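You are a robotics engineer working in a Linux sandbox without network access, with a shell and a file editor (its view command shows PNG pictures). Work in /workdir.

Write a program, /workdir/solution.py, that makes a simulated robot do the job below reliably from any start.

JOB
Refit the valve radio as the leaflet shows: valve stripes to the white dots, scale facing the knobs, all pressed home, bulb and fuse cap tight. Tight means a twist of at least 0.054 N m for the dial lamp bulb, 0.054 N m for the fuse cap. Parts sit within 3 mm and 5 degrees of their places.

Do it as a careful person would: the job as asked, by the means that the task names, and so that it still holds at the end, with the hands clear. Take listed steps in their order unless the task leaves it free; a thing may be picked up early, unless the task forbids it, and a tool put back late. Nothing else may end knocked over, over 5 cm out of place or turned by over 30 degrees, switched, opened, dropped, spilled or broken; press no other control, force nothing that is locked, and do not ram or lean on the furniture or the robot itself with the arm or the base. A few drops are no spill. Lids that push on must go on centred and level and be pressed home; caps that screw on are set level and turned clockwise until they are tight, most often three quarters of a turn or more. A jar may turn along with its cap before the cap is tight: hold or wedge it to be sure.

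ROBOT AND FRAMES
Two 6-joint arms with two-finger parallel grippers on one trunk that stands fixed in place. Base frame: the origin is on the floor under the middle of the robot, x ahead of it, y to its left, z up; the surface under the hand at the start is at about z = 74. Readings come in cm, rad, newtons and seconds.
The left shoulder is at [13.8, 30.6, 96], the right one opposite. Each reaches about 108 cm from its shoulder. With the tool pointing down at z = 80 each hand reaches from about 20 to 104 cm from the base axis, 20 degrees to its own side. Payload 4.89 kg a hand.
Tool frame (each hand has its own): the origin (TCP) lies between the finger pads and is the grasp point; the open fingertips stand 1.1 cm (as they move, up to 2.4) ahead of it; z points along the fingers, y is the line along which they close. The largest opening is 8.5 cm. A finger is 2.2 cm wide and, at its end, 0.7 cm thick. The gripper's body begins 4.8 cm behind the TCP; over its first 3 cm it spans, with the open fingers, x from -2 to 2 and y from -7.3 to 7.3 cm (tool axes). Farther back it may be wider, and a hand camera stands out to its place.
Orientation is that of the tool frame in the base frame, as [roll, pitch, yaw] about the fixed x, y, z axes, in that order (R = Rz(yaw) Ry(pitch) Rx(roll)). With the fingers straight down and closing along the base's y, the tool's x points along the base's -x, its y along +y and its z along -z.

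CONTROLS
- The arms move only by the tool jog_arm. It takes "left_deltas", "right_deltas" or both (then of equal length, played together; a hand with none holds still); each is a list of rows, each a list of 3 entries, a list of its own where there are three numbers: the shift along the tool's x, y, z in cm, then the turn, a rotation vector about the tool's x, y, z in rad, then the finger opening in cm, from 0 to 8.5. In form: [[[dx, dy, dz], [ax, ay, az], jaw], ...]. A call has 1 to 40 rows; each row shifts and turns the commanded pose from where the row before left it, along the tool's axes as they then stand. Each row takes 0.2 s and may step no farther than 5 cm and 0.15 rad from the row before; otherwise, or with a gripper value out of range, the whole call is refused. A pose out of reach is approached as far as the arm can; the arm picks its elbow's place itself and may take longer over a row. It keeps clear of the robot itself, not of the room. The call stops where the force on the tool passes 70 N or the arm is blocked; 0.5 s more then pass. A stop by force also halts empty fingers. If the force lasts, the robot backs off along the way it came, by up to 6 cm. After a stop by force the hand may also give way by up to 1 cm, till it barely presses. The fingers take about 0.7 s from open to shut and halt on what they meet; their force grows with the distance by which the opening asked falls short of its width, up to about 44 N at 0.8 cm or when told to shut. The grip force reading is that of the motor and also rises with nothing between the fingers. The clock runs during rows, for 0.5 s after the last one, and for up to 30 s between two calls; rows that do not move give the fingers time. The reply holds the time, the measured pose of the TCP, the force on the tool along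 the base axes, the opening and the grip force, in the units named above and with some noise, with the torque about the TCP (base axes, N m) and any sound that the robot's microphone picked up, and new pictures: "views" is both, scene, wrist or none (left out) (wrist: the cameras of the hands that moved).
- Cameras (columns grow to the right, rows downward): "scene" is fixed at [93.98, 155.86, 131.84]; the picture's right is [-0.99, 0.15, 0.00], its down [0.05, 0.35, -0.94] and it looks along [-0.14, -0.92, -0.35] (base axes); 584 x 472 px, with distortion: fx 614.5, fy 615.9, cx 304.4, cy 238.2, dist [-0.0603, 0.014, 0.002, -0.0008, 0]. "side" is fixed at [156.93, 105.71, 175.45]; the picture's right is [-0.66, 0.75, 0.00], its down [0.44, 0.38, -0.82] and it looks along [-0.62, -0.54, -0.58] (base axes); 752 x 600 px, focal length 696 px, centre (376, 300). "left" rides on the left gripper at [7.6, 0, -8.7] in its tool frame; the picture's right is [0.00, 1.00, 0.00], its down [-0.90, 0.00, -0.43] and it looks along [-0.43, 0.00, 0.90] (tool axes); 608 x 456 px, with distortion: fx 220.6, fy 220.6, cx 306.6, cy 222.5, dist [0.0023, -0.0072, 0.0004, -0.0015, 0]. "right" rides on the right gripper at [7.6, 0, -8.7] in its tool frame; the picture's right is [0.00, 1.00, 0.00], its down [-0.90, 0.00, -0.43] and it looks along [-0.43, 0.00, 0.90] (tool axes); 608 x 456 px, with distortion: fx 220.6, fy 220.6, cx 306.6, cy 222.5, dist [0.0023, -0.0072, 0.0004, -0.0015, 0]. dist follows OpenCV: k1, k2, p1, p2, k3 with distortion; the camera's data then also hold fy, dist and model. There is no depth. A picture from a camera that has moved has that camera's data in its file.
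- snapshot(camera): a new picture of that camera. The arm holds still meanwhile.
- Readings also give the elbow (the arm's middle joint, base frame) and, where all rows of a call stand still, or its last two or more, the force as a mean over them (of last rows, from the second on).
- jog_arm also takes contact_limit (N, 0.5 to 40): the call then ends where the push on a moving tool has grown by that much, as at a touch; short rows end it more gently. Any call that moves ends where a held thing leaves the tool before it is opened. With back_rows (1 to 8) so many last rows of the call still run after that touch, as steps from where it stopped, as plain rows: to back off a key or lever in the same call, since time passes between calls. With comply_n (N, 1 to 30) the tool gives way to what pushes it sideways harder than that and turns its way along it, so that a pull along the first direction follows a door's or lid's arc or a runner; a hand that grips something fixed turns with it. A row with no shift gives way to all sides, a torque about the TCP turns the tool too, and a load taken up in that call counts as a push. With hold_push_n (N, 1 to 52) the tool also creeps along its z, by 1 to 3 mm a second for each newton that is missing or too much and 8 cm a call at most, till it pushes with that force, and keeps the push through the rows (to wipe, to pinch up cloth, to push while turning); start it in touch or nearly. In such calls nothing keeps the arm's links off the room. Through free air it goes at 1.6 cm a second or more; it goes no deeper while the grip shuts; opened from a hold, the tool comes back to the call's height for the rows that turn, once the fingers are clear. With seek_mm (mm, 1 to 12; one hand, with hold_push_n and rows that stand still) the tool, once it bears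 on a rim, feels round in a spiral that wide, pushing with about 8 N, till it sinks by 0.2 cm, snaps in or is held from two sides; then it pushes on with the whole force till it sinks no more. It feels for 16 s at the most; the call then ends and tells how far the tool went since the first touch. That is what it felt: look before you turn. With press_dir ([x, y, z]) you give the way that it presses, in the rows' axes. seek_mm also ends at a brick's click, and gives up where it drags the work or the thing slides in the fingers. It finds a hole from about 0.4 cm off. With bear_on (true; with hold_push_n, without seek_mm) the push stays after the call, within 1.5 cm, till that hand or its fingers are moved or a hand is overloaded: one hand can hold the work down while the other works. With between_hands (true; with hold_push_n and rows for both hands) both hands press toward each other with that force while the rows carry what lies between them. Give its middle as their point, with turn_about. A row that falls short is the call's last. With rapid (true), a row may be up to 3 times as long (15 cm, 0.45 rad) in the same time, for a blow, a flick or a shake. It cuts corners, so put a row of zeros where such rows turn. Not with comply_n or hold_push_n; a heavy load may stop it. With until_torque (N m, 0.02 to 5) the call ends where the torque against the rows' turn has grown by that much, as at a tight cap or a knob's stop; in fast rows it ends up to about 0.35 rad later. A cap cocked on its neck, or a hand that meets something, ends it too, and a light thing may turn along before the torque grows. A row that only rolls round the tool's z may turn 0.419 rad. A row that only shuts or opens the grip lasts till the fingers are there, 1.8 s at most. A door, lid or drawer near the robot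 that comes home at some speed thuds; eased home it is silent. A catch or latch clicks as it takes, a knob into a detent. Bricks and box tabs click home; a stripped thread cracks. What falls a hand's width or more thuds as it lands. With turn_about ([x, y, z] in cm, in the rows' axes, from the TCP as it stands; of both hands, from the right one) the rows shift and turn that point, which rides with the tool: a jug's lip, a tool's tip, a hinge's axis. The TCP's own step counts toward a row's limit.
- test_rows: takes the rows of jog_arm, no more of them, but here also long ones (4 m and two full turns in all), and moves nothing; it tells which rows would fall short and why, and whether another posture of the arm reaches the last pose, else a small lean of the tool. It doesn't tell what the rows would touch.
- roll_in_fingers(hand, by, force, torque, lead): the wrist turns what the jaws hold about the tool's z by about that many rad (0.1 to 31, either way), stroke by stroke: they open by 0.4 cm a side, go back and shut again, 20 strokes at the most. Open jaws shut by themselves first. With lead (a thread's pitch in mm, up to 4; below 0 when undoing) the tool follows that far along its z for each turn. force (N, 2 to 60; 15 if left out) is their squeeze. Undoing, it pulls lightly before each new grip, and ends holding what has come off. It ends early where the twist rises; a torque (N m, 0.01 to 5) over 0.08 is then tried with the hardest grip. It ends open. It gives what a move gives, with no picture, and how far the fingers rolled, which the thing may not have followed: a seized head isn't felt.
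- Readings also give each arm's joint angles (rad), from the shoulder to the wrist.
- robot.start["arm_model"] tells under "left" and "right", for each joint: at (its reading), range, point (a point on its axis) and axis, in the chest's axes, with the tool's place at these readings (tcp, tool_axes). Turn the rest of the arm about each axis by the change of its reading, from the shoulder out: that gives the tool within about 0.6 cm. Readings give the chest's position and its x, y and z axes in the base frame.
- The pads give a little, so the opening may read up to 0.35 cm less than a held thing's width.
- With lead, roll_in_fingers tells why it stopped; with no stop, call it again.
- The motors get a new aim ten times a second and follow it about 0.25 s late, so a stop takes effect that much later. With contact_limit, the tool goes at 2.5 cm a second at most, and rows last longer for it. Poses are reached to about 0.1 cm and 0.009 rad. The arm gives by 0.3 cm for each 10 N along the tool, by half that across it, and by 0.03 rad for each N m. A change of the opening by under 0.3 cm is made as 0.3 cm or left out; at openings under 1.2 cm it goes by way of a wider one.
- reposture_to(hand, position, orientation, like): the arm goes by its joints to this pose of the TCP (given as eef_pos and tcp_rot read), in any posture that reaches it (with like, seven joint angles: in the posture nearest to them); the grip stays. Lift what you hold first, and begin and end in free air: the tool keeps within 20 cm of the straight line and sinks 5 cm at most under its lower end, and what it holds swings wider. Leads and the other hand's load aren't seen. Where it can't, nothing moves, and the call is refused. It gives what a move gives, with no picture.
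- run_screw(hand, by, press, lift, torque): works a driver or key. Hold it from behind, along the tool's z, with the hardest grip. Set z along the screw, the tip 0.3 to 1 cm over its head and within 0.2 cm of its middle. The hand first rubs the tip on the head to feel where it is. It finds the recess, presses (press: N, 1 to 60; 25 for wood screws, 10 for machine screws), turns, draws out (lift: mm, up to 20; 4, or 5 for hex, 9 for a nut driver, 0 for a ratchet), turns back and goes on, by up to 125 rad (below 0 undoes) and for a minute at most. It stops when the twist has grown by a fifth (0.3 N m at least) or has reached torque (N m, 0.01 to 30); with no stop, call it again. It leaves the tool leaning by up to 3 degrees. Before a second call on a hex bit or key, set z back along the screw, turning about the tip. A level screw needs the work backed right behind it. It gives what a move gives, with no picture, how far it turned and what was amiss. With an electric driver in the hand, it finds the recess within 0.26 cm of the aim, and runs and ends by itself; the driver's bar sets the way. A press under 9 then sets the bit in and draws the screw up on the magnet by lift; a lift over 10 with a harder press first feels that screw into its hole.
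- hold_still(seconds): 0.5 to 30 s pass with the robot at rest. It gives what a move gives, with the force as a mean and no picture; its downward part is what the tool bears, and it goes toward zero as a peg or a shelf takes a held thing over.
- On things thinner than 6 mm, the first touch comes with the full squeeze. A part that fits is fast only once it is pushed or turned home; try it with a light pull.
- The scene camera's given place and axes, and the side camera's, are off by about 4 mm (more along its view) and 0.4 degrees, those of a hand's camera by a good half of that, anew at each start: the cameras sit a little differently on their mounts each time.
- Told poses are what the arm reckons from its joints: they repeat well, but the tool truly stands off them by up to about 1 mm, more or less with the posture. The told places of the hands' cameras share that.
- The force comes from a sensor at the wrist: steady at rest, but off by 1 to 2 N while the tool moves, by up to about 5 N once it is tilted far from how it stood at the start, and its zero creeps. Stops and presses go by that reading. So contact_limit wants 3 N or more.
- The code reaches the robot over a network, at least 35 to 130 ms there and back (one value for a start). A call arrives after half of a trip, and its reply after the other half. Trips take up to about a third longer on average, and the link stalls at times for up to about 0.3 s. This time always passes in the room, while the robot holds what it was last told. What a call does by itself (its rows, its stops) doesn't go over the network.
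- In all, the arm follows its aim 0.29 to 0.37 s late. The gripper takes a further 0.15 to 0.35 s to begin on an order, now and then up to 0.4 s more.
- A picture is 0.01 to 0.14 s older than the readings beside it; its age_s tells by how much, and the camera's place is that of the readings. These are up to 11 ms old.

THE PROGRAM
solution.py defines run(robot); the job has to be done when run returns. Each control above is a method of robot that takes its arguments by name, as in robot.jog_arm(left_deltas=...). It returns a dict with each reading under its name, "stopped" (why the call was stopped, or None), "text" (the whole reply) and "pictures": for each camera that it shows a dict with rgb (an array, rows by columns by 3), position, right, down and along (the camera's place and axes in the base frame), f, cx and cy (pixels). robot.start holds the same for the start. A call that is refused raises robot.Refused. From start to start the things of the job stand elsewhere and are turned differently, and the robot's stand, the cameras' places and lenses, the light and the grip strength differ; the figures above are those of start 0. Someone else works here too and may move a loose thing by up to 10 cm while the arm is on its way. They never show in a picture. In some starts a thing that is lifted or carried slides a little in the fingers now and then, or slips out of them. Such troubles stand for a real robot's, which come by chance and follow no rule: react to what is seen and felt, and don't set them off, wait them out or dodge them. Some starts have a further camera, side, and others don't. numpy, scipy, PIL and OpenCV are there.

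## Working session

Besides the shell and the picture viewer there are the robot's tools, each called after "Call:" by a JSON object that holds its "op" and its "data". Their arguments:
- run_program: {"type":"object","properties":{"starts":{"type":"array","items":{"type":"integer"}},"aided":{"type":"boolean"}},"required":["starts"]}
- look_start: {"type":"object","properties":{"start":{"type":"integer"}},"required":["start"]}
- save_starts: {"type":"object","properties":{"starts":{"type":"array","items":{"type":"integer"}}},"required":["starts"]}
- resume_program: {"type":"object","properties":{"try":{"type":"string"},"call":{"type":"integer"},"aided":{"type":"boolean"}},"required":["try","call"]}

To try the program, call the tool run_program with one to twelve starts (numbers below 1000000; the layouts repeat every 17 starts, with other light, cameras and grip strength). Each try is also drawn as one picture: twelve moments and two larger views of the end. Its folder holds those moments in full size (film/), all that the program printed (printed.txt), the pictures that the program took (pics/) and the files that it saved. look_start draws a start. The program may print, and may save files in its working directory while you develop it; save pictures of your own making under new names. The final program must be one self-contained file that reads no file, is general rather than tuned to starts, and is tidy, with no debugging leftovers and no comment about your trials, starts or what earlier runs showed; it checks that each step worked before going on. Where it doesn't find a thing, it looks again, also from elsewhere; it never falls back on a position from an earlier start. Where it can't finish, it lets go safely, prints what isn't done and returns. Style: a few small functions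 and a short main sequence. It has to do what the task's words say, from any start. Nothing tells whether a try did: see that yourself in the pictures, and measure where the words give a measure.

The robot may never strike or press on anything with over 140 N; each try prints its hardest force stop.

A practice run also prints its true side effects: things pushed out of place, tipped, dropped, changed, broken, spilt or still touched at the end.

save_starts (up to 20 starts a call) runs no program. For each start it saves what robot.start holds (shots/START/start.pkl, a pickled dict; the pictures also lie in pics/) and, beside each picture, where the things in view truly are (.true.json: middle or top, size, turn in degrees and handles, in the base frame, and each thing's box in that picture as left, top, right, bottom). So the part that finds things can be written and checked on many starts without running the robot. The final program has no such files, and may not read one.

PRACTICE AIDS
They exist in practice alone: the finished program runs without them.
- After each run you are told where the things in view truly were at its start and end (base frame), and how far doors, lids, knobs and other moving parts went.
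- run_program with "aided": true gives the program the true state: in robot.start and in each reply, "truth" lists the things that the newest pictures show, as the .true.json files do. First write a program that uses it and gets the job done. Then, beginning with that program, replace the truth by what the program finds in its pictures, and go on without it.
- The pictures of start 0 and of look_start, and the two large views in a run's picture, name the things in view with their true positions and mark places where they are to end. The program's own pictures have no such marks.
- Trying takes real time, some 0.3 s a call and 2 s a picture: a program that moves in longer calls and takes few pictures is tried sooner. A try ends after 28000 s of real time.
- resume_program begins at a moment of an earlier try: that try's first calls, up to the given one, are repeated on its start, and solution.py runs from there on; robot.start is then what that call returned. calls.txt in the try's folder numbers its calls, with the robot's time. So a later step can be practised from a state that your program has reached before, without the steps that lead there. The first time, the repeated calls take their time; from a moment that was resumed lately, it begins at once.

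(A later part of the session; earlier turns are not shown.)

Call:
{"op": "run_program", "data": {"starts": [112,113,114,115,116,117,118,119,120,121,122,123]}}

```text
start 112: the program ran to its end; ended at 3457 s after 2178 calls; force stops 0; side effects: none; picture: runs/036_start112/film.png
truly, at the start (base frame, cm): radio chassis middle [76.9, 25.0, 78.8], turned -135.0 degrees; mains fuse middle [53.4, 2.8, 76.4], turned -142.0 degrees; tuning scale middle [51.5, -4.9, 81.2], turned 128.0 degrees; rectifier valve middle [95.2, 22.7, 75.5], turned -134.0 degrees; output valve middle [101.0, 52.9, 79.3], turned -45.0 degrees; detector valve middle [103.7, 56.3, 75.4], turned -127.0 degrees; amplifier valve middle [101.5, 35.6, 75.4], turned 118.0 degrees; mixer valve middle [75.4, 45.5, 75.4], turned 70.0 degrees; square coil can middle [72.0, 54.6, 75.5], turned 133.0 degrees; square coil can middle [83.8, 65.6, 75.5], turned -122.0 degrees; smoothing capacitor middle [110.9, 41.0, 75.5], turned -35.0 degrees; voltage plug middle [57.4, 39.2, 75.0], turned -70.0 degrees; telescopic aerial middle [106.3, 47.6, 80.1], turned -45.0 degrees; round screening can middle [67.6, -7.0, 79.5], turned -142.0 degrees; round screening can middle [62.6, -10.9, 79.5], turned -142.0 degrees; control knob middle [63.7, -2.4, 77.1], turned -142.0 degrees
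truly, at the end (base frame, cm): radio chassis middle [76.9, 25.0, 78.8], turned -135.0 degrees; mains fuse middle [53.4, 2.8, 76.4], turned -142.0 degrees; tuning scale middle [51.5, -4.9, 81.2], turned 128.0 degrees; rectifier valve middle [95.2, 22.7, 75.5], turned -134.0 degrees; output valve middle [101.0, 52.9, 79.3], turned -45.0 degrees; detector valve middle [103.7, 56.3, 75.4], turned -127.0 degrees; amplifier valve middle [101.5, 35.6, 75.4], turned 118.0 degrees; mixer valve middle [75.4, 45.5, 75.4], turned 70.0 degrees; square coil can middle [72.0, 54.6, 75.5], turned 133.0 degrees; square coil can middle [83.8, 65.6, 75.5], turned -122.0 degrees; smoothing capacitor middle [110.9, 41.0, 75.5], turned -35.0 degrees; voltage plug middle [57.4, 39.2, 75.0], turned -70.0 degrees; telescopic aerial middle [94.2, 28.9, 82.4], turned -90.0 degrees; round screening can middle [67.6, -7.0, 79.5], turned -142.0 degrees; round screening can middle [62.6, -10.9, 79.5], turned -142.0 degrees; control knob middle [63.7, -2.4, 77.1], turned -142.0 degrees
scale: it does not show clearly
scale: it does not show clearly
scale: it does not show clearly
scale: it does not show clearly
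scale: it does not show clearly
scale: it does not show clearly
scale: it does not show clearly
scale: it does not show clearly
scale: it does not show clearly
scale: it does not show clearly
scale: it does not show clearly
scale: it does not show clearly
scale: it does not show clearly
scale: it does not show clearly
scale: it does not show clearly
scale: it does not show clearly
scale: it does not show clearly
scale: it does not show clearly
scale: it does not show clearly
scale: it does not show clearly
Stopped: the scale could not be fitted.
Not fitted: scale, coil can, coil can, capacitor, bulb, detector, output, rectifier, mixer, amplifier, screening can, screening can, fuse, plug, fuse cap, knob, knob, knob.

start 113: the program ran to its end; ended at 2891 s after 1629 calls; force stops 0; side effects: none; picture: runs/036_start113/film.png
truly, at the start (base frame, cm): radio chassis middle [70.5, 24.3, 78.8], turned -58.0 degrees; mains fuse middle [46.8, 11.5, 76.4], turned -132.0 degrees; tuning scale middle [46.4, 3.6, 81.2], turned 138.0 degrees; rectifier valve middle [111.0, 42.5, 75.5], turned -166.0 degrees; output valve middle [87.5, 37.0, 75.5], turned 22.0 degrees; detector valve middle [93.6, 33.7, 75.4], turned -98.0 degrees; amplifier valve middle [92.5, 68.4, 75.4], turned 43.0 degrees; mixer valve middle [103.8, 35.4, 75.4], turned 109.0 degrees; square coil can middle [104.8, 56.0, 75.5], turned 132.0 degrees; square coil can middle [97.1, 27.6, 75.5], turned 176.0 degrees; smoothing capacitor middle [83.6, 40.5, 75.5], turned 157.0 degrees; voltage plug middle [72.6, 50.3, 75.0], turned 117.0 degrees; telescopic aerial middle [106.3, 47.6, 80.1], turned -45.0 degrees; round screening can middle [62.6, 4.4, 79.5], turned -132.0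 degrees; round screening can middle [58.5, -0.2, 79.5], turned -132.0 degrees; control knob middle [58.0, 8.3, 77.1], turned -132.0 degrees
truly, at the end (base frame, cm): radio chassis middle [70.5, 24.3, 78.8], turned -58.0 degrees; mains fuse middle [56.1, 31.8, 80.4], turned -100.0 degrees; tuning scale middle [80.4, 27.1, 83.6], turned -58.0 degrees; rectifier valve middle [62.5, 34.6, 81.9], turned 32.0 degrees; output valve middle [65.9, 29.1, 81.6], turned 32.0 degrees; detector valve middle [69.4, 23.6, 81.0], turned 32.0 degrees; amplifier valve middle [72.8, 18.1, 81.0], turned 32.0 degrees; mixer valve middle [76.3, 12.6, 81.0], turned 32.0 degrees; square coil can middle [79.6, 19.4, 80.8], turned -148.0 degrees; square coil can middle [76.1, 24.9, 80.8], turned -148.0 degrees; smoothing capacitor middle [72.3, 31.0, 80.9], turned 32.0 degrees; voltage plug middle [59.6, 26.3, 79.1], turned -148.0 degrees; telescopic aerial middle [70.4, 42.0, 82.4], turned -13.0 degrees; round screening can middle [72.9, 18.1, 82.0], turned -117.0 degrees; round screening can middle [76.3, 12.6, 82.0], turned -142.0 degrees; control knob middle [63.5, 19.8, 79.9], turned -117.0 degrees
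output: the arm was stopped on its way (stopped in row 5 (left hand): the held thing left the tool; the commanded pose is now the measured one)
plug: it does not sit home
All parts are fitted.

start 114: the program ran to its end; ended at 2392 s after 1370 calls; force stops 0; side effects: none; picture: runs/036_start114/film.png
truly, at the start (base frame, cm): radio chassis middle [73.4, 28.5, 78.8], turned -135.0 degrees; mains fuse middle [41.6, 16.6, 76.4], turned -132.0 degrees; tuning scale middle [41.2, 8.7, 81.2], turned 138.0 degrees; rectifier valve middle [102.2, 40.1, 75.5], turned -172.0 degrees; output valve middle [107.4, 53.1, 75.5], turned -45.0 degrees; detector valve middle [82.9, 52.8, 78.7], turned 164.0 degrees; amplifier valve middle [97.2, 34.7, 75.4], turned 26.0 degrees; mixer valve middle [72.3, 57.0, 75.4], turned -141.0 degrees; square coil can middle [73.3, 49.0, 75.5], turned 46.0 degrees; square coil can middle [76.7, 66.0, 75.5], turned -137.0 degrees; smoothing capacitor middle [87.7, 57.3, 78.6], turned -45.0 degrees; voltage plug middle [92.3, 61.6, 76.8], turned -72.0 degrees; telescopic aerial middle [102.7, 51.1, 80.1], turned -45.0 degrees; round screening can middle [57.4, 9.6, 79.5], turned -132.0 degrees; round screening can middle [53.2, 4.9, 79.5], turned -132.0 degrees; control knob middle [52.7, 13.4, 77.1], turned -132.0 degrees
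truly, at the end (base frame, cm): radio chassis middle [73.4, 28.5, 78.8], turned -135.0 degrees; mains fuse middle [77.6, 44.0, 80.4], turned -106.0 degrees; tuning scale middle [78.2, 19.2, 83.6], turned -135.0 degrees; rectifier valve middle [81.7, 38.5, 81.9], turned -45.0 degrees; output valve middle [77.1, 33.9, 81.6], turned -44.0 degrees; detector valve middle [72.5, 29.3, 81.0], turned -46.0 degrees; amplifier valve middle [67.9, 24.7, 81.0], turned -44.0 degrees; mixer valve middle [63.3, 20.1, 81.0], turned -45.0 degrees; square coil can middle [70.7, 18.4, 80.8], turned 135.0 degrees; square coil can middle [75.2, 23.1, 80.8], turned 135.0 degrees; smoothing capacitor middle [80.4, 28.2, 80.9], turned 135.0 degrees; voltage plug middle [73.0, 39.4, 79.1], turned 135.0 degrees; telescopic aerial middle [90.6, 32.4, 82.4], turned -104.0 degrees; round screening can middle [63.3, 20.1, 82.0], turned -150.0 degrees; round screening can middle [67.9, 24.7, 82.0], turned -105.0 degrees; control knob middle [62.9, 29.7, 79.9], turned -120.0 degrees
knob: the fingers did not close on it
All parts are fitted.

start 115: the program ran to its end; ended at 4820 s after 2784 calls; force stops 0; side effects: wireless valve on the floor; picture: runs/036_start115/film.png
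truly, at the start (base frame, cm): radio chassis middle [73.4, 28.5, 78.8], turned -135.0 degrees; mains fuse middle [47.5, 6.8, 76.4], turned -127.0 degrees; tuning scale middle [47.7, -1.2, 81.2], turned 143.0 degrees; rectifier valve middle [98.3, 46.7, 79.6], turned -45.0 degrees; output valve middle [78.0, 66.8, 75.5], turned 35.0 degrees; detector valve middle [106.5, 47.3, 75.4], turned -57.0 degrees; amplifier valve middle [101.8, 39.2, 75.4], turned -70.0 degrees; mixer valve middle [111.8, 48.8, 75.4], turned -44.0 degrees; square coil can middle [101.9, 59.6, 75.5], turned -40.0 degrees; square coil can middle [72.1, 57.0, 75.5], turned -45.0 degrees; smoothing capacitor middle [67.0, 46.3, 75.5], turned 30.0 degrees; voltage plug middle [70.0, 52.8, 75.0], turned 160.0 degrees; telescopic aerial middle [102.7, 51.1, 80.1], turned -45.0 degrees; round screening can middle [63.7, 0.9, 79.5], turned -127.0 degrees; round screening can middle [60.0, -4.1, 79.5], turned -127.0 degrees; control knob middle [58.8, 4.4, 77.1], turned -127.0 degrees
truly, at the end (base frame, cm): radio chassis middle [73.4, 28.5, 78.8], turned -135.0 degrees; mains fuse middle [47.5, 6.8, 76.4], turned -127.0 degrees; tuning scale middle [78.3, 19.3, 83.6], turned -135.0 degrees; rectifier valve middle [98.3, 46.7, 79.6], turned -45.0 degrees; output valve middle [2.2, 120.2, 1.5], turned -7.0 degrees; detector valve middle [72.5, 29.3, 81.0], turned -45.0 degrees; amplifier valve middle [101.8, 39.2, 75.4], turned -70.0 degrees; mixer valve middle [113.5, 48.2, 75.4], turned -22.0 degrees; square coil can middle [70.6, 18.5, 80.8], turned 135.0 degrees; square coil can middle [75.2, 23.1, 80.8], turned 135.0 degrees; smoothing capacitor middle [80.4, 28.2, 80.9], turned 135.0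 degrees; voltage plug middle [70.0, 52.8, 75.0], turned 160.0 degrees; telescopic aerial middle [90.7, 32.4, 82.3], turned -90.0 degrees; round screening can middle [63.7, 0.9, 79.5], turned -127.0 degrees; round screening can middle [60.0, -4.1, 79.5], turned -127.0 degrees; control knob middle [58.8, 4.4, 77.1], turned -127.0 degrees
output: it does not show clearly
output: it does not show clearly
output: it does not show clearly
output: it does not show clearly
output: it does not show clearly
output: it does not show clearly
output: it does not show clearly
output: it does not show clearly
output: it does not show clearly
output: it does not show clearly
output: it does not show clearly
output: it does not show clearly
output: it does not show clearly
output: it does not show clearly
output: it does not show clearly
output: it does not show clearly
output: it does not show clearly
output: it does not show clearly
output: it does not show clearly
Stopped: the output could not be fitted.
Not fitted: output, rectifier, mixer, amplifier, screening can, screening can, fuse, plug, fuse cap, knob, knob, knob.

start 116: the program ran to its end; ended at 2513 s after 1334 calls; force stops 0; side effects: none; picture: runs/036_start116/film.png
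truly, at the start (base frame, cm): radio chassis middle [73.4, 28.5, 78.8], turned -135.0 degrees; mains fuse middle [40.4, 15.7, 76.4], turned -135.0 degrees; tuning scale middle [39.6, 7.7, 81.2], turned 135.0 degrees; rectifier valve middle [100.6, 39.8, 75.5], turned 33.0 degrees; output valve middle [102.0, 58.0, 75.5], turned 136.0 degrees; detector valve middle [74.2, 54.3, 75.4], turned -174.0 degrees; amplifier valve middle [81.5, 48.5, 75.4], turned 54.0 degrees; mixer valve middle [106.5, 45.7, 75.4], turned 111.0 degrees; square coil can middle [66.1, 52.4, 75.5], turned -64.0 degrees; square coil can middle [72.0, 47.1, 75.5], turned -134.0 degrees; smoothing capacitor middle [63.6, 46.6, 75.5], turned 84.0 degrees; voltage plug middle [96.0, 31.5, 75.0], turned 179.0 degrees; telescopic aerial middle [102.7, 51.1, 80.1], turned -45.0 degrees; round screening can middle [55.7, 7.8, 79.5], turned -135.0 degrees; round screening can middle [51.4, 3.3, 79.5], turned -135.0 degrees; control knob middle [51.3, 11.8, 77.1], turned -135.0 degrees
truly, at the end (base frame, cm): radio chassis middle [73.3, 28.5, 78.8], turned -135.0 degrees; tuning scale middle [78.3, 19.3, 83.6], turned -135.0 degrees; rectifier valve middle [81.6, 38.5, 81.9], turned -46.0 degrees; output valve middle [77.0, 33.9, 81.6], turned -45.0 degrees; detector valve middle [72.4, 29.3, 81.0], turned -45.0 degrees; amplifier valve middle [67.8, 24.8, 81.0], turned -45.0 degrees; mixer valve middle [63.2, 20.2, 81.0], turned -45.0 degrees; square coil can middle [75.2, 23.1, 80.8], turned 135.0 degrees; square coil can middle [70.6, 18.5, 80.8], turned 135.0 degrees; smoothing capacitor middle [80.4, 28.2, 80.9], turned 135.0 degrees; voltage plug middle [73.0, 39.5, 79.1], turned 135.0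 degrees; telescopic aerial middle [90.6, 32.4, 82.4], turned -105.0 degrees; round screening can middle [63.2, 20.2, 82.0], turned -150.0 degrees; round screening can middle [67.9, 24.7, 82.0], turned -105.0 degrees; control knob middle [62.9, 29.7, 79.9], turned -120.0 degrees; control knob middle [58.3, 25.1, 79.9], turned -104.0 degrees
plug: it is no longer where it was
All parts are fitted.

start 117: the program ran to its end; ended at 2303 s after 1320 calls; force stops 0; side effects: none; picture: runs/036_start117/film.png
truly, at the start (base frame, cm): radio chassis middle [76.9, 24.9, 78.8], turned -135.0 degrees; mains fuse middle [50.1, 12.9, 76.4], turned -138.0 degrees; tuning scale middle [48.9, 5.0, 81.2], turned 132.0 degrees; rectifier valve middle [105.0, 26.5, 75.5], turned 155.0 degrees; output valve middle [70.8, 41.4, 75.5], turned -174.0 degrees; detector valve middle [73.9, 47.5, 75.4], turned -143.0 degrees; amplifier valve middle [95.1, 38.8, 78.7], turned -46.0 degrees; mixer valve middle [94.3, 48.6, 78.7], turned -46.0 degrees; square coil can middle [96.0, 62.9, 75.5], turned 126.0 degrees; square coil can middle [72.4, 56.8, 75.5], turned -7.0 degrees; smoothing capacitor middle [111.3, 40.5, 75.5], turned 41.0 degrees; voltage plug middle [63.9, 33.3, 75.0], turned 173.0 degrees; telescopic aerial middle [104.1, 47.6, 80.1], turned -46.0 degrees; round screening can middle [65.0, 4.1, 79.5], turned -138.0 degrees; round screening can middle [60.4, 0.0, 79.5], turned -138.0 degrees; control knob middle [60.9, 8.4, 77.1], turned -138.0 degrees
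truly, at the end (base frame, cm): radio chassis middle [76.9, 24.9, 78.8], turned -135.0 degrees; tuning scale middle [81.8, 15.7, 83.6], turned -135.0 degrees; rectifier valve middle [85.2, 35.0, 81.9], turned -45.0 degrees; output valve middle [80.6, 30.4, 81.6], turned -45.0 degrees; detector valve middle [76.0, 25.8, 81.0], turned -45.0 degrees; amplifier valve middle [71.5, 21.2, 81.0], turned -45.0 degrees; mixer valve middle [66.8, 16.6, 81.0], turned -45.0 degrees; square coil can middle [74.2, 14.9, 80.8], turned 135.0 degrees; square coil can middle [78.8, 19.5, 80.8], turned 135.0 degrees; smoothing capacitor middle [83.9, 24.6, 80.9], turned 135.0 degrees; voltage plug middle [76.5, 35.9, 79.1], turned 135.0 degrees; telescopic aerial middle [94.2, 28.9, 82.4], turned -88.0 degrees; round screening can middle [66.8, 16.6, 82.0], turned -149.0 degrees; round screening can middle [71.4, 21.2, 82.0], turned -105.0 degrees; control knob middle [66.5, 26.1, 79.9], turned -120.0 degrees; control knob middle [61.9, 21.5, 79.9], turned -120.0 degrees
All parts are fitted.

start 118: the program ran to its end; ended at 2487 s after 1328 calls; force stops 0; side effects: none; picture: runs/036_start118/film.png
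truly, at the start (base frame, cm): radio chassis middle [73.4, 28.5, 78.8], turned -135.0 degrees; mains fuse middle [41.9, 13.3, 76.4], turned -130.0 degrees; tuning scale middle [41.6, 5.3, 81.2], turned 140.0 degrees; rectifier valve middle [98.8, 37.7, 75.5], turned 129.0 degrees; output valve middle [69.5, 59.0, 75.5], turned 73.0 degrees; detector valve middle [76.8, 52.7, 75.4], turned 51.0 degrees; amplifier valve middle [112.0, 48.8, 75.4], turned 124.0 degrees; mixer valve middle [65.3, 54.6, 75.4], turned 170.0 degrees; square coil can middle [75.1, 67.3, 75.5], turned 28.0 degrees; square coil can middle [81.9, 72.8, 75.5], turned 145.0 degrees; smoothing capacitor middle [107.0, 42.4, 75.5], turned 66.0 degrees; voltage plug middle [57.9, 45.0, 75.0], turned 99.0 degrees; telescopic aerial middle [102.3, 52.4, 80.1], turned -47.0 degrees; round screening can middle [57.8, 6.5, 79.5], turned -130.0 degrees; round screening can middle [53.7, 1.8, 79.5], turned -130.0 degrees; control knob middle [53.1, 10.3, 77.1], turned -130.0 degrees
truly, at the end (base frame, cm): radio chassis middle [73.3, 28.5, 78.8], turned -135.0 degrees; tuning scale middle [78.2, 19.3, 83.6], turned -135.0 degrees; rectifier valve middle [81.6, 38.5, 81.9], turned -45.0 degrees; output valve middle [77.0, 33.9, 81.6], turned -46.0 degrees; detector valve middle [72.4, 29.4, 81.0], turned -45.0 degrees; amplifier valve middle [67.9, 24.8, 81.0], turned -45.0 degrees; mixer valve middle [63.3, 20.2, 81.0], turned -44.0 degrees; square coil can middle [75.2, 23.1, 80.8], turned 135.0 degrees; square coil can middle [70.6, 18.5, 80.8], turned 135.0 degrees; smoothing capacitor middle [80.4, 28.2, 80.9], turned 135.0 degrees; voltage plug middle [72.9, 39.5, 79.1], turned 135.0 degrees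; telescopic aerial middle [90.6, 32.4, 82.4], turned -105.0 degrees; round screening can middle [67.9, 24.8, 82.0], turned -105.0 degrees; round screening can middle [63.3, 20.1, 82.0], turned -150.0 degrees; control knob middle [67.5, 34.3, 79.9], turned -105.0 degrees; control knob middle [58.3, 25.1, 79.9], turned -105.0 degrees
capacitor: it is no longer where it was
All parts are fitted.

start 119: the program ran to its end; ended at 2417 s after 1421 calls; force stops 0; side effects: none; picture: runs/036_start119/film.png
truly, at the start (base frame, cm): radio chassis middle [76.9, 24.9, 78.8], turned -135.0 degrees; mains fuse middle [48.6, 8.9, 76.4], turned -129.0 degrees; tuning scale middle [48.6, 1.0, 81.2], turned 141.0 degrees; rectifier valve middle [106.0, 39.9, 75.5], turned -136.0 degrees; output valve middle [71.3, 51.6, 75.5], turned 35.0 degrees; detector valve middle [61.1, 39.4, 75.4], turned 161.0 degrees; amplifier valve middle [109.9, 31.8, 75.4], turned 77.0 degrees; mixer valve middle [83.6, 45.5, 75.4], turned -130.0 degrees; square coil can middle [104.2, 56.1, 75.5], turned 137.0 degrees; square coil can middle [73.5, 57.3, 75.5], turned 85.0 degrees; smoothing capacitor middle [95.5, 65.3, 75.5], turned 46.0 degrees; voltage plug middle [83.8, 65.4, 75.0], turned -153.0 degrees; telescopic aerial middle [106.3, 47.6, 80.1], turned -45.0 degrees; round screening can middle [64.7, 2.6, 79.5], turned -129.0 degrees; round screening can middle [60.8, -2.2, 79.5], turned -129.0 degrees; control knob middle [59.9, 6.2, 77.1], turned -129.0 degrees
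truly, at the end (base frame, cm): radio chassis middle [76.9, 24.9, 78.8], turned -135.0 degrees; tuning scale middle [81.8, 15.7, 83.6], turned -135.0 degrees; rectifier valve middle [85.2, 35.0, 81.9], turned -45.0 degrees; output valve middle [80.6, 30.4, 81.6], turned -45.0 degrees; detector valve middle [76.0, 25.8, 81.0], turned -45.0 degrees; amplifier valve middle [71.4, 21.2, 81.0], turned -45.0 degrees; mixer valve middle [66.8, 16.6, 81.0], turned -45.0 degrees; square coil can middle [74.2, 14.9, 80.8], turned 135.0 degrees; square coil can middle [78.8, 19.5, 80.8], turned 135.0 degrees; smoothing capacitor middle [84.0, 24.7, 80.9], turned 135.0 degrees; voltage plug middle [76.5, 35.9, 79.1], turned 135.0 degrees; telescopic aerial middle [94.2, 28.8, 82.4], turned -75.0 degrees; round screening can middle [71.4, 21.2, 82.0], turned -105.0 degrees; round screening can middle [66.8, 16.6, 82.0], turned -151.0 degrees; control knob middle [71.1, 30.8, 79.9], turned -120.0 degrees; control knob middle [66.5, 26.2, 79.9], turned -104.0 degrees
bulb: the fingers did not close on it
All parts are fitted.

start 120: the program ran to its end; ended at 2550 s after 1383 calls; force stops 0; side effects: none; picture: runs/036_start120/film.png
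truly, at the start (base frame, cm): radio chassis middle [73.4, 28.5, 78.8], turned -135.0 degrees; mains fuse middle [47.1, 11.7, 76.4], turned -151.0 degrees; tuning scale middle [44.2, 4.4, 81.2], turned 119.0 degrees; rectifier valve middle [108.3, 49.3, 75.5], turned 77.0 degrees; output valve middle [74.0, 51.8, 75.5], turned -99.0 degrees; detector valve middle [74.3, 62.4, 77.6], turned 167.0 degrees; amplifier valve middle [101.1, 38.0, 75.4], turned -45.0 degrees; mixer valve middle [104.4, 45.6, 77.6], turned -106.0 degrees; square coil can middle [102.1, 58.7, 75.5], turned 131.0 degrees; square coil can middle [57.2, 33.0, 75.5], turned -163.0 degrees; smoothing capacitor middle [70.7, 58.4, 75.5], turned -106.0 degrees; voltage plug middle [67.5, 48.6, 75.0], turned 126.0 degrees; telescopic aerial middle [102.7, 51.1, 80.1], turned -45.0 degrees; round screening can middle [59.7, -0.1, 79.5], turned -151.0 degrees; round screening can middle [54.3, -3.1, 79.5], turned -151.0 degrees; control knob middle [56.6, 5.0, 77.1], turned -151.0 degrees
truly, at the end (base frame, cm): radio chassis middle [73.3, 28.5, 78.8], turned -135.0 degrees; tuning scale middle [78.2, 19.3, 83.6], turned -135.0 degrees; rectifier valve middle [81.7, 38.6, 81.9], turned -46.0 degrees; output valve middle [77.0, 34.0, 81.6], turned -45.0 degrees; detector valve middle [72.5, 29.4, 81.0], turned -44.0 degrees; amplifier valve middle [67.8, 24.8, 81.0], turned -45.0 degrees; mixer valve middle [63.3, 20.2, 81.0], turned -45.0 degrees; square coil can middle [75.2, 23.1, 80.8], turned 135.0 degrees; square coil can middle [70.6, 18.5, 80.8], turned 135.0 degrees; smoothing capacitor middle [80.4, 28.3, 80.9], turned 135.0 degrees; voltage plug middle [72.9, 39.5, 79.1], turned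 135.0 degrees; telescopic aerial middle [90.6, 32.4, 82.4], turned -106.0 degrees; round screening can middle [63.3, 20.2, 82.0], turned -150.0 degrees; round screening can middle [67.9, 24.8, 82.0], turned -121.0 degrees; control knob middle [62.9, 29.7, 79.9], turned -120.0 degrees; control knob middle [58.3, 25.1, 79.9], turned -121.0 degrees
All parts are fitted.

start 121: the program ran to its end; ended at 2365 s after 1295 calls; force stops 0; side effects: none; picture: runs/036_start121/film.png
truly, at the start (base frame, cm): radio chassis middle [73.4, 28.5, 78.8], turned -135.0 degrees; mains fuse middle [40.5, 15.7, 76.4], turned -140.0 degrees; tuning scale middle [38.9, 7.9, 81.2], turned 130.0 degrees; rectifier valve middle [98.3, 46.7, 79.6], turned -45.0 degrees; output valve middle [68.8, 56.1, 75.5], turned -23.0 degrees; detector valve middle [72.5, 50.3, 75.4], turned 98.0 degrees; amplifier valve middle [88.8, 71.7, 75.4], turned -156.0 degrees; mixer valve middle [95.2, 36.7, 75.4], turned 144.0 degrees; square coil can middle [92.1, 61.7, 78.5], turned -45.0 degrees; square coil can middle [77.9, 67.6, 75.5], turned 109.0 degrees; smoothing capacitor middle [108.1, 46.1, 75.5], turned -3.0 degrees; voltage plug middle [69.7, 44.3, 75.0], turned -61.0 degrees; telescopic aerial middle [102.7, 51.1, 80.1], turned -45.0 degrees; round screening can middle [55.0, 6.3, 79.5], turned -140.0 degrees; round screening can middle [50.2, 2.3, 79.5], turned -140.0 degrees; control knob middle [51.0, 10.8, 77.1], turned -140.0 degrees
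truly, at the end (base frame, cm): radio chassis middle [73.4, 28.4, 78.8], turned -135.0 degrees; tuning scale middle [78.2, 19.2, 83.6], turned -135.0 degrees; rectifier valve middle [81.6, 38.5, 81.9], turned -45.0 degrees; output valve middle [77.0, 33.9, 81.6], turned -45.0 degrees; detector valve middle [72.4, 29.3, 81.0], turned -45.0 degrees; amplifier valve middle [67.9, 24.8, 81.0], turned -45.0 degrees; mixer valve middle [63.3, 20.2, 81.0], turned -45.0 degrees; square coil can middle [75.2, 23.0, 80.8], turned -135.0 degrees; square coil can middle [70.6, 18.4, 80.8], turned 135.0 degrees; smoothing capacitor middle [80.5, 28.3, 80.9], turned -45.0 degrees; voltage plug middle [73.0, 39.4, 79.1], turned 135.0 degrees; telescopic aerial middle [90.6, 32.4, 82.4], turned -106.0 degrees; round screening can middle [63.3, 20.1, 82.0], turned -151.0 degrees; round screening can middle [67.9, 24.7, 82.0], turned -104.0 degrees; control knob middle [62.9, 29.7, 79.9], turned -120.0 degrees; control knob middle [58.3, 25.1, 79.9], turned -120.0 degrees
All parts are fitted.

start 122: the program ran to its end; ended at 2547 s after 1380 calls; force stops 0; side effects: none; picture: runs/036_start122/film.png
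truly, at the start (base frame, cm): radio chassis middle [76.9, 32.0, 78.8], turned -135.0 degrees; mains fuse middle [48.7, 20.9, 76.4], turned -139.0 degrees; tuning scale middle [47.3, 13.0, 81.2], turned 131.0 degrees; rectifier valve middle [100.8, 38.8, 75.5], turned 158.0 degrees; output valve middle [76.8, 54.6, 75.5], turned 45.0 degrees; detector valve middle [82.8, 73.3, 75.4], turned 100.0 degrees; amplifier valve middle [65.3, 54.9, 75.4], turned 56.0 degrees; mixer valve middle [69.1, 46.2, 75.4], turned 26.0 degrees; square coil can middle [96.0, 66.4, 78.5], turned -46.0 degrees; square coil can middle [107.2, 47.3, 75.5], turned 46.0 degrees; smoothing capacitor middle [70.0, 57.6, 75.5], turned 15.0 degrees; voltage plug middle [78.3, 67.4, 75.0], turned 25.0 degrees; telescopic aerial middle [106.5, 55.6, 80.1], turned -46.0 degrees; round screening can middle [63.4, 11.7, 79.5], turned -139.0 degrees; round screening can middle [58.7, 7.7, 79.5], turned -139.0 degrees; control knob middle [59.3, 16.2, 77.1], turned -139.0 degrees
truly, at the end (base frame, cm): radio chassis middle [76.9, 32.0, 78.8], turned -135.0 degrees; mains fuse middle [81.1, 47.6, 80.4], turned -134.0 degrees; tuning scale middle [81.8, 23.0, 83.6], turned -135.0 degrees; rectifier valve middle [85.2, 42.1, 81.9], turned -44.0 degrees; output valve middle [80.6, 37.5, 81.6], turned -44.0 degrees; detector valve middle [76.0, 32.9, 81.0], turned -45.0 degrees; amplifier valve middle [71.4, 28.3, 81.0], turned -45.0 degrees; mixer valve middle [66.8, 23.8, 81.0], turned -45.0 degrees; square coil can middle [78.7, 26.6, 80.8], turned -135.0 degrees; square coil can middle [74.1, 22.0, 80.8], turned 135.0 degrees; smoothing capacitor middle [83.9, 31.8, 80.9], turned 135.0 degrees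; voltage plug middle [76.5, 43.1, 79.1], turned 135.0 degrees; telescopic aerial middle [94.2, 36.0, 82.4], turned -105.0 degrees; round screening can middle [66.8, 23.7, 82.0], turned -135.0 degrees; round screening can middle [71.4, 28.3, 82.0], turned -120.0 degrees; control knob middle [66.4, 33.3, 79.9], turned -120.0 degrees
rectifier: the fingers did not close on it
All parts are fitted.

start 123: the program ran to its end; ended at 2807 s after 1582 calls; force stops 0; side effects: none; picture: runs/036_start123/film.png
truly, at the start (base frame, cm): radio chassis middle [73.7, 29.3, 78.8], turned 38.0 degrees; mains fuse middle [42.6, 14.9, 76.4], turned -131.0 degrees; tuning scale middle [42.4, 6.9, 81.2], turned 139.0 degrees; rectifier valve middle [104.3, 42.8, 75.5], turned -165.0 degrees; output valve middle [90.3, 70.5, 75.5], turned 136.0 degrees; detector valve middle [88.5, 47.5, 78.7], turned -45.0 degrees; amplifier valve middle [69.1, 56.8, 75.4], turned 104.0 degrees; mixer valve middle [107.3, 48.1, 75.4], turned 117.0 degrees; square coil can middle [97.4, 37.8, 75.5], turned -129.0 degrees; square coil can middle [62.4, 47.4, 75.5], turned 12.0 degrees; smoothing capacitor middle [72.9, 46.1, 75.6], turned 103.0 degrees; voltage plug middle [74.3, 63.8, 75.4], turned 21.0 degrees; telescopic aerial middle [102.7, 51.1, 80.1], turned -45.0 degrees; round screening can middle [58.5, 8.1, 79.5], turned -131.0 degrees; round screening can middle [54.5, 3.4, 79.5], turned -131.0 degrees; control knob middle [53.8, 11.9, 77.1], turned -131.0 degrees
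truly, at the end (base frame, cm): radio chassis middle [73.7, 29.4, 78.8], turned 38.0 degrees; mains fuse middle [67.6, 14.4, 80.4], turned -112.0 degrees; tuning scale middle [69.8, 39.0, 83.6], turned 38.0 degrees; rectifier valve middle [64.2, 20.4, 81.9], turned 129.0 degrees; output valve middle [69.3, 24.4, 81.6], turned 128.0 degrees; detector valve middle [74.5, 28.4, 81.0], turned 127.0 degrees; amplifier valve middle [79.6, 32.4, 81.0], turned 128.0 degrees; mixer valve middle [84.7, 36.4, 81.0], turned 129.0 degrees; square coil can middle [72.5, 35.0, 80.8], turned -52.0 degrees; square coil can middle [77.6, 38.9, 80.8], turned -52.0 degrees; smoothing capacitor middle [66.7, 30.4, 80.9], turned 128.0 degrees; voltage plug middle [72.7, 18.4, 79.1], turned 128.0 degrees; telescopic aerial middle [56.0, 27.6, 82.4], turned -97.0 degrees; round screening can middle [84.7, 36.4, 82.0], turned -127.0 degrees; round screening can middle [79.6, 32.4, 82.0], turned -97.0 degrees; control knob middle [83.9, 26.8, 79.9], turned -127.0 degrees
All parts are fitted.
```

```bash
cd /workdir; ls runs | tail -15; cat runs/036_start112/printed.txt | head -40; echo ----; cat runs/036_start115/printed.txt | head -40; ls runs/036_start112 runs/036_start112/film; ls runs/036_start112/pics | wc -l
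```

```text
035_start109
035_start110
035_start111
036_start112
036_start113
036_start114
036_start115
036_start116
036_start117
036_start118
036_start119
036_start120
036_start121
036_start122
036_start123
scale: it does not show clearly
scale: it does not show clearly
scale: it does not show clearly
scale: it does not show clearly
scale: it does not show clearly
scale: it does not show clearly
scale: it does not show clearly
scale: it does not show clearly
scale: it does not show clearly
scale: it does not show clearly
scale: it does not show clearly
scale: it does not show clearly
scale: it does not show clearly
scale: it does not show clearly
scale: it does not show clearly
scale: it does not show clearly
scale: it does not show clearly
scale: it does not show clearly
scale: it does not show clearly
scale: it does not show clearly
Stopped: the scale could not be fitted.
Not fitted: scale, coil can, coil can, capacitor, bulb, detector, output, rectifier, mixer, amplifier, screening can, screening can, fuse, plug, fuse cap, knob, knob, knob.
----
output: it does not show clearly
output: it does not show clearly
output: it does not show clearly
output: it does not show clearly
output: it does not show clearly
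output: it does not show clearly
output: it does not show clearly
output: it does not show clearly
output: it does not show clearly
output: it does not show clearly
output: it does not show clearly
output: it does not show clearly
output: it does not show clearly
output: it does not show clearly
output: it does not show clearly
output: it does not show clearly
output: it does not show clearly
output: it does not show clearly
output: it does not show clearly
Stopped: the output could not be fitted.
Not fitted: output, rectifier, mixer, amplifier, screening can, screening can, fuse, plug, fuse cap, knob, knob, knob.
runs/036_start112:
calls.txt
film
film.png
pics
printed.txt
solution.py

runs/036_start112/film:
00_0s.png
01_58s.png
02_182s.png
03_303s.png
04_479s.png
05_765s.png
06_1165s.png
07_1450s.png
08_1790s.png
09_2208s.png
10_3030s.png
11_3457s.png
2098
```

```bash
cd /workdir; cat src/80_main.py; cat mk.sh
```

```text
# ---------------------------------------------------------------- making a part fast, and the main sequence

def from_above(bench, part, height, opening, rolls=(0,), tilt=0.0):
    """A roomy tool pose that has the fingertips at this height of the seated part, or None."""
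    side, solids = bench.hand.side, bench.solids(*[other for other in bench.parts if other.place == part.place])
    lean = turn(X * (np.pi + tilt)) @ shift(z=-fingertip(opening))
    tools = bench.seats(part)[0] @ np.array([flat(0, 0, height, yaw) for yaw in compass(36)]) @ lean
    room = np.min([approach_clearance(solids, side, tools @ turn(Z * roll), opening) for roll in rolls], 0)
    wrist = backward(side, np.r_[tools, [bench.hand.tool]])[0][:, 5]
    room[wrist[:-1] - max(rolls) < -ROLL_LIMIT] = -1
    merit = np.where(room > 0, room.clip(None, 1.0), -9) - 0.05 * abs(wrist[:-1] - wrist[-1])
    return tools[merit.argmax()] if room.max() > 0 else None


def press_home(bench, part):
    """Presses on the part's top with shut fingers, lightly where it only has to be felt."""
    tools = (from_above(bench, part, part.kind.height, 0.0, tilt=tilt) for tilt in (0, 0.15, 0.3))
    hand, tool = bench.hand, next((tool for tool in tools if tool is not None), None)
    if tool is None:
        raise Trouble("the hand has no room over it")
    hand.line(shift(z=max(0.0, tool[2, 3] + 2.5 - hand.tool[2, 3])) @ hand.tool)
    hand.grip(0.0)
    travel(bench, shift(z=2.5) @ tool)
    hover(hand, shift(z=1.3) @ tool)
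    snaps = hand.snaps
    height, _ = ease_down(hand, tool[2, 3], 12 if part.pressed else 5)
    if part.pressed and height < 1.0:
        height, _ = ease_down(hand, tool[2, 3], 45)
    hand.line(shift(z=3) @ tool, 1.0)
    if hand.snaps == snaps and not -0.4 < height < 0.22:
        raise Trouble("it does not sit home")


def final_twist(hand, width):
    """Turns on slowly; tells whether the measured twist got well over what counts as tight."""
    hand.tare()
    hand.grip(width - 0.3)
    for _ in range(16):
        hand.play([hand.tool @ turn(Z * 0.03)] * 2)
        if hand.torque[2] - hand.zero[1][2] > 0.1:
            return True
    return False


def screw_tight(bench, part):
    """Screws in the part that rests on its holder, in strokes as long as the room round it allows."""
    hand, kind, width = bench.hand, part.kind, part.kind.widths[0]
    for stroke in (2.6, 2.0, 1.5, 1.1, 0.7):
        tool = from_above(bench, part, kind.grip[1] - 0.9, width + 1.0, np.arange(-0.1, stroke + 0.6, 0.15))
        if tool is not None:
            break
    else:
        raise Trouble("the hand has no room to turn it")
    hand.jaw = width + 1.2
    travel(bench, shift(z=HOVER) @ tool)
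    if likeness([hand.look()], kind, bench.seats(part)[0]) < 0.15:
        raise Trouble("it does not stand on its holder")
    if not hand.line(tool, 1.0, rest=1, contact_limit=6):
        raise Trouble("the fingers met something on their way down")
    hand.settle(tool)
    hand.jaw, tight = width + 0.9, False
    for _ in range(int(34 / stroke)):
        part.screwed += hand.roll(stroke)
        tight = bool(hand.stopped) and part.screwed > 6 and final_twist(hand, width)
        if tight or hand.stopped:
            break
        hand.grip(width + 0.9)
        hand.line(shift(z=hand.tool[2, 3] - tool[2, 3]) @ tool, rest=1)
    hand.grip(width + 1.0)
    hand.line(shift(z=HOVER) @ hand.tool, 2.0)
    if not tight:
        part.T = upended(kind, part.T) if part.may_be_upended else part.T
        raise Trouble("it did not get tight")


def recover(bench):
    """Gets the hand empty and clear after a step went wrong."""
    hand, part = bench.hand, bench.load
    hand.play([hand.tool])
    if bench.is_holding():
        move = hole_move(bench, part, [bench.grasp])
        with contextlib.suppress(Trouble):
            if move:
                deliver(bench, move, False, away=np.zeros(3))
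        if bench.is_holding():
            put_back(bench)
    elif part:
        part.T, part.fallen, bench.load = lying(part.kind, *hand.tool[:2, 3], TABLE_Z, 0), True, None
    hand.line(backed_off(hand.tool, max(0.0, 86 - hand.tool[2, 3])), 1.5)


def make_fast(bench, part, snapped):
    if part.name in ("bulb", "fuse cap"):
        screw_tight(bench, part)
    elif not snapped:
        press_home(bench, part)


def fit(bench, part):
    """Takes the part to its place step by step, and recovers from what goes wrong on the way."""
    troubles = 0
    for _ in range(20):
        try:
            if bench.load:
                recover(bench)
            snaps = bench.hand.snaps
            if advance(bench, part):
                make_fast(bench, part, bench.hand.snaps > snaps)
                part.fitted = True
                return
        except Trouble as trouble:
            print(f"{part.name}: {trouble}")
            troubles += 1
            with contextlib.suppress(Trouble):
                recover(bench)
                if troubles % 3 == 0:
                    survey(bench)
    raise Trouble(f"the {part.name} could not be fitted")


def withdraw(bench):
    """Sets down what the hand still holds, and lifts it clear."""
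    hand = bench.hand
    if bench.is_holding():
        ease_down(hand, TABLE_Z, 3)
        let_go(bench, None)
    hand.line(raised(hand.side, hand.tool, 100))


def run(robot):
    bench = None
    try:
        bench = overview([Hand(robot, "left"), Hand(robot, "right")])
        calibrate(bench)
        survey(bench)
        for part in bench.parts:
            fit(bench, part)
    except Trouble as trouble:
        print(f"Stopped: {trouble}.")
    if bench:
        with contextlib.suppress(Trouble):
            withdraw(bench)
    left = [part.name for part in (bench.parts if bench else leaflet_parts()) if not part.fitted]
    print(f"Not fitted: {', '.join(left)}." if left else "All parts are fitted.")


#!/bin/bash
# ./mk.sh [options as python dict]  -> debug build;  ./mk.sh final -> clean build
if [ "$1" == "final" ]; then cat src/[0-8]*.py > solution.py; else
(cat src/[0-8]*.py; echo; echo; echo "OPT=dict($1)"; cat dbg.py $EXTRA) > solution.py; fi
python -c "import ast;ast.parse(open('solution.py').read())"
```

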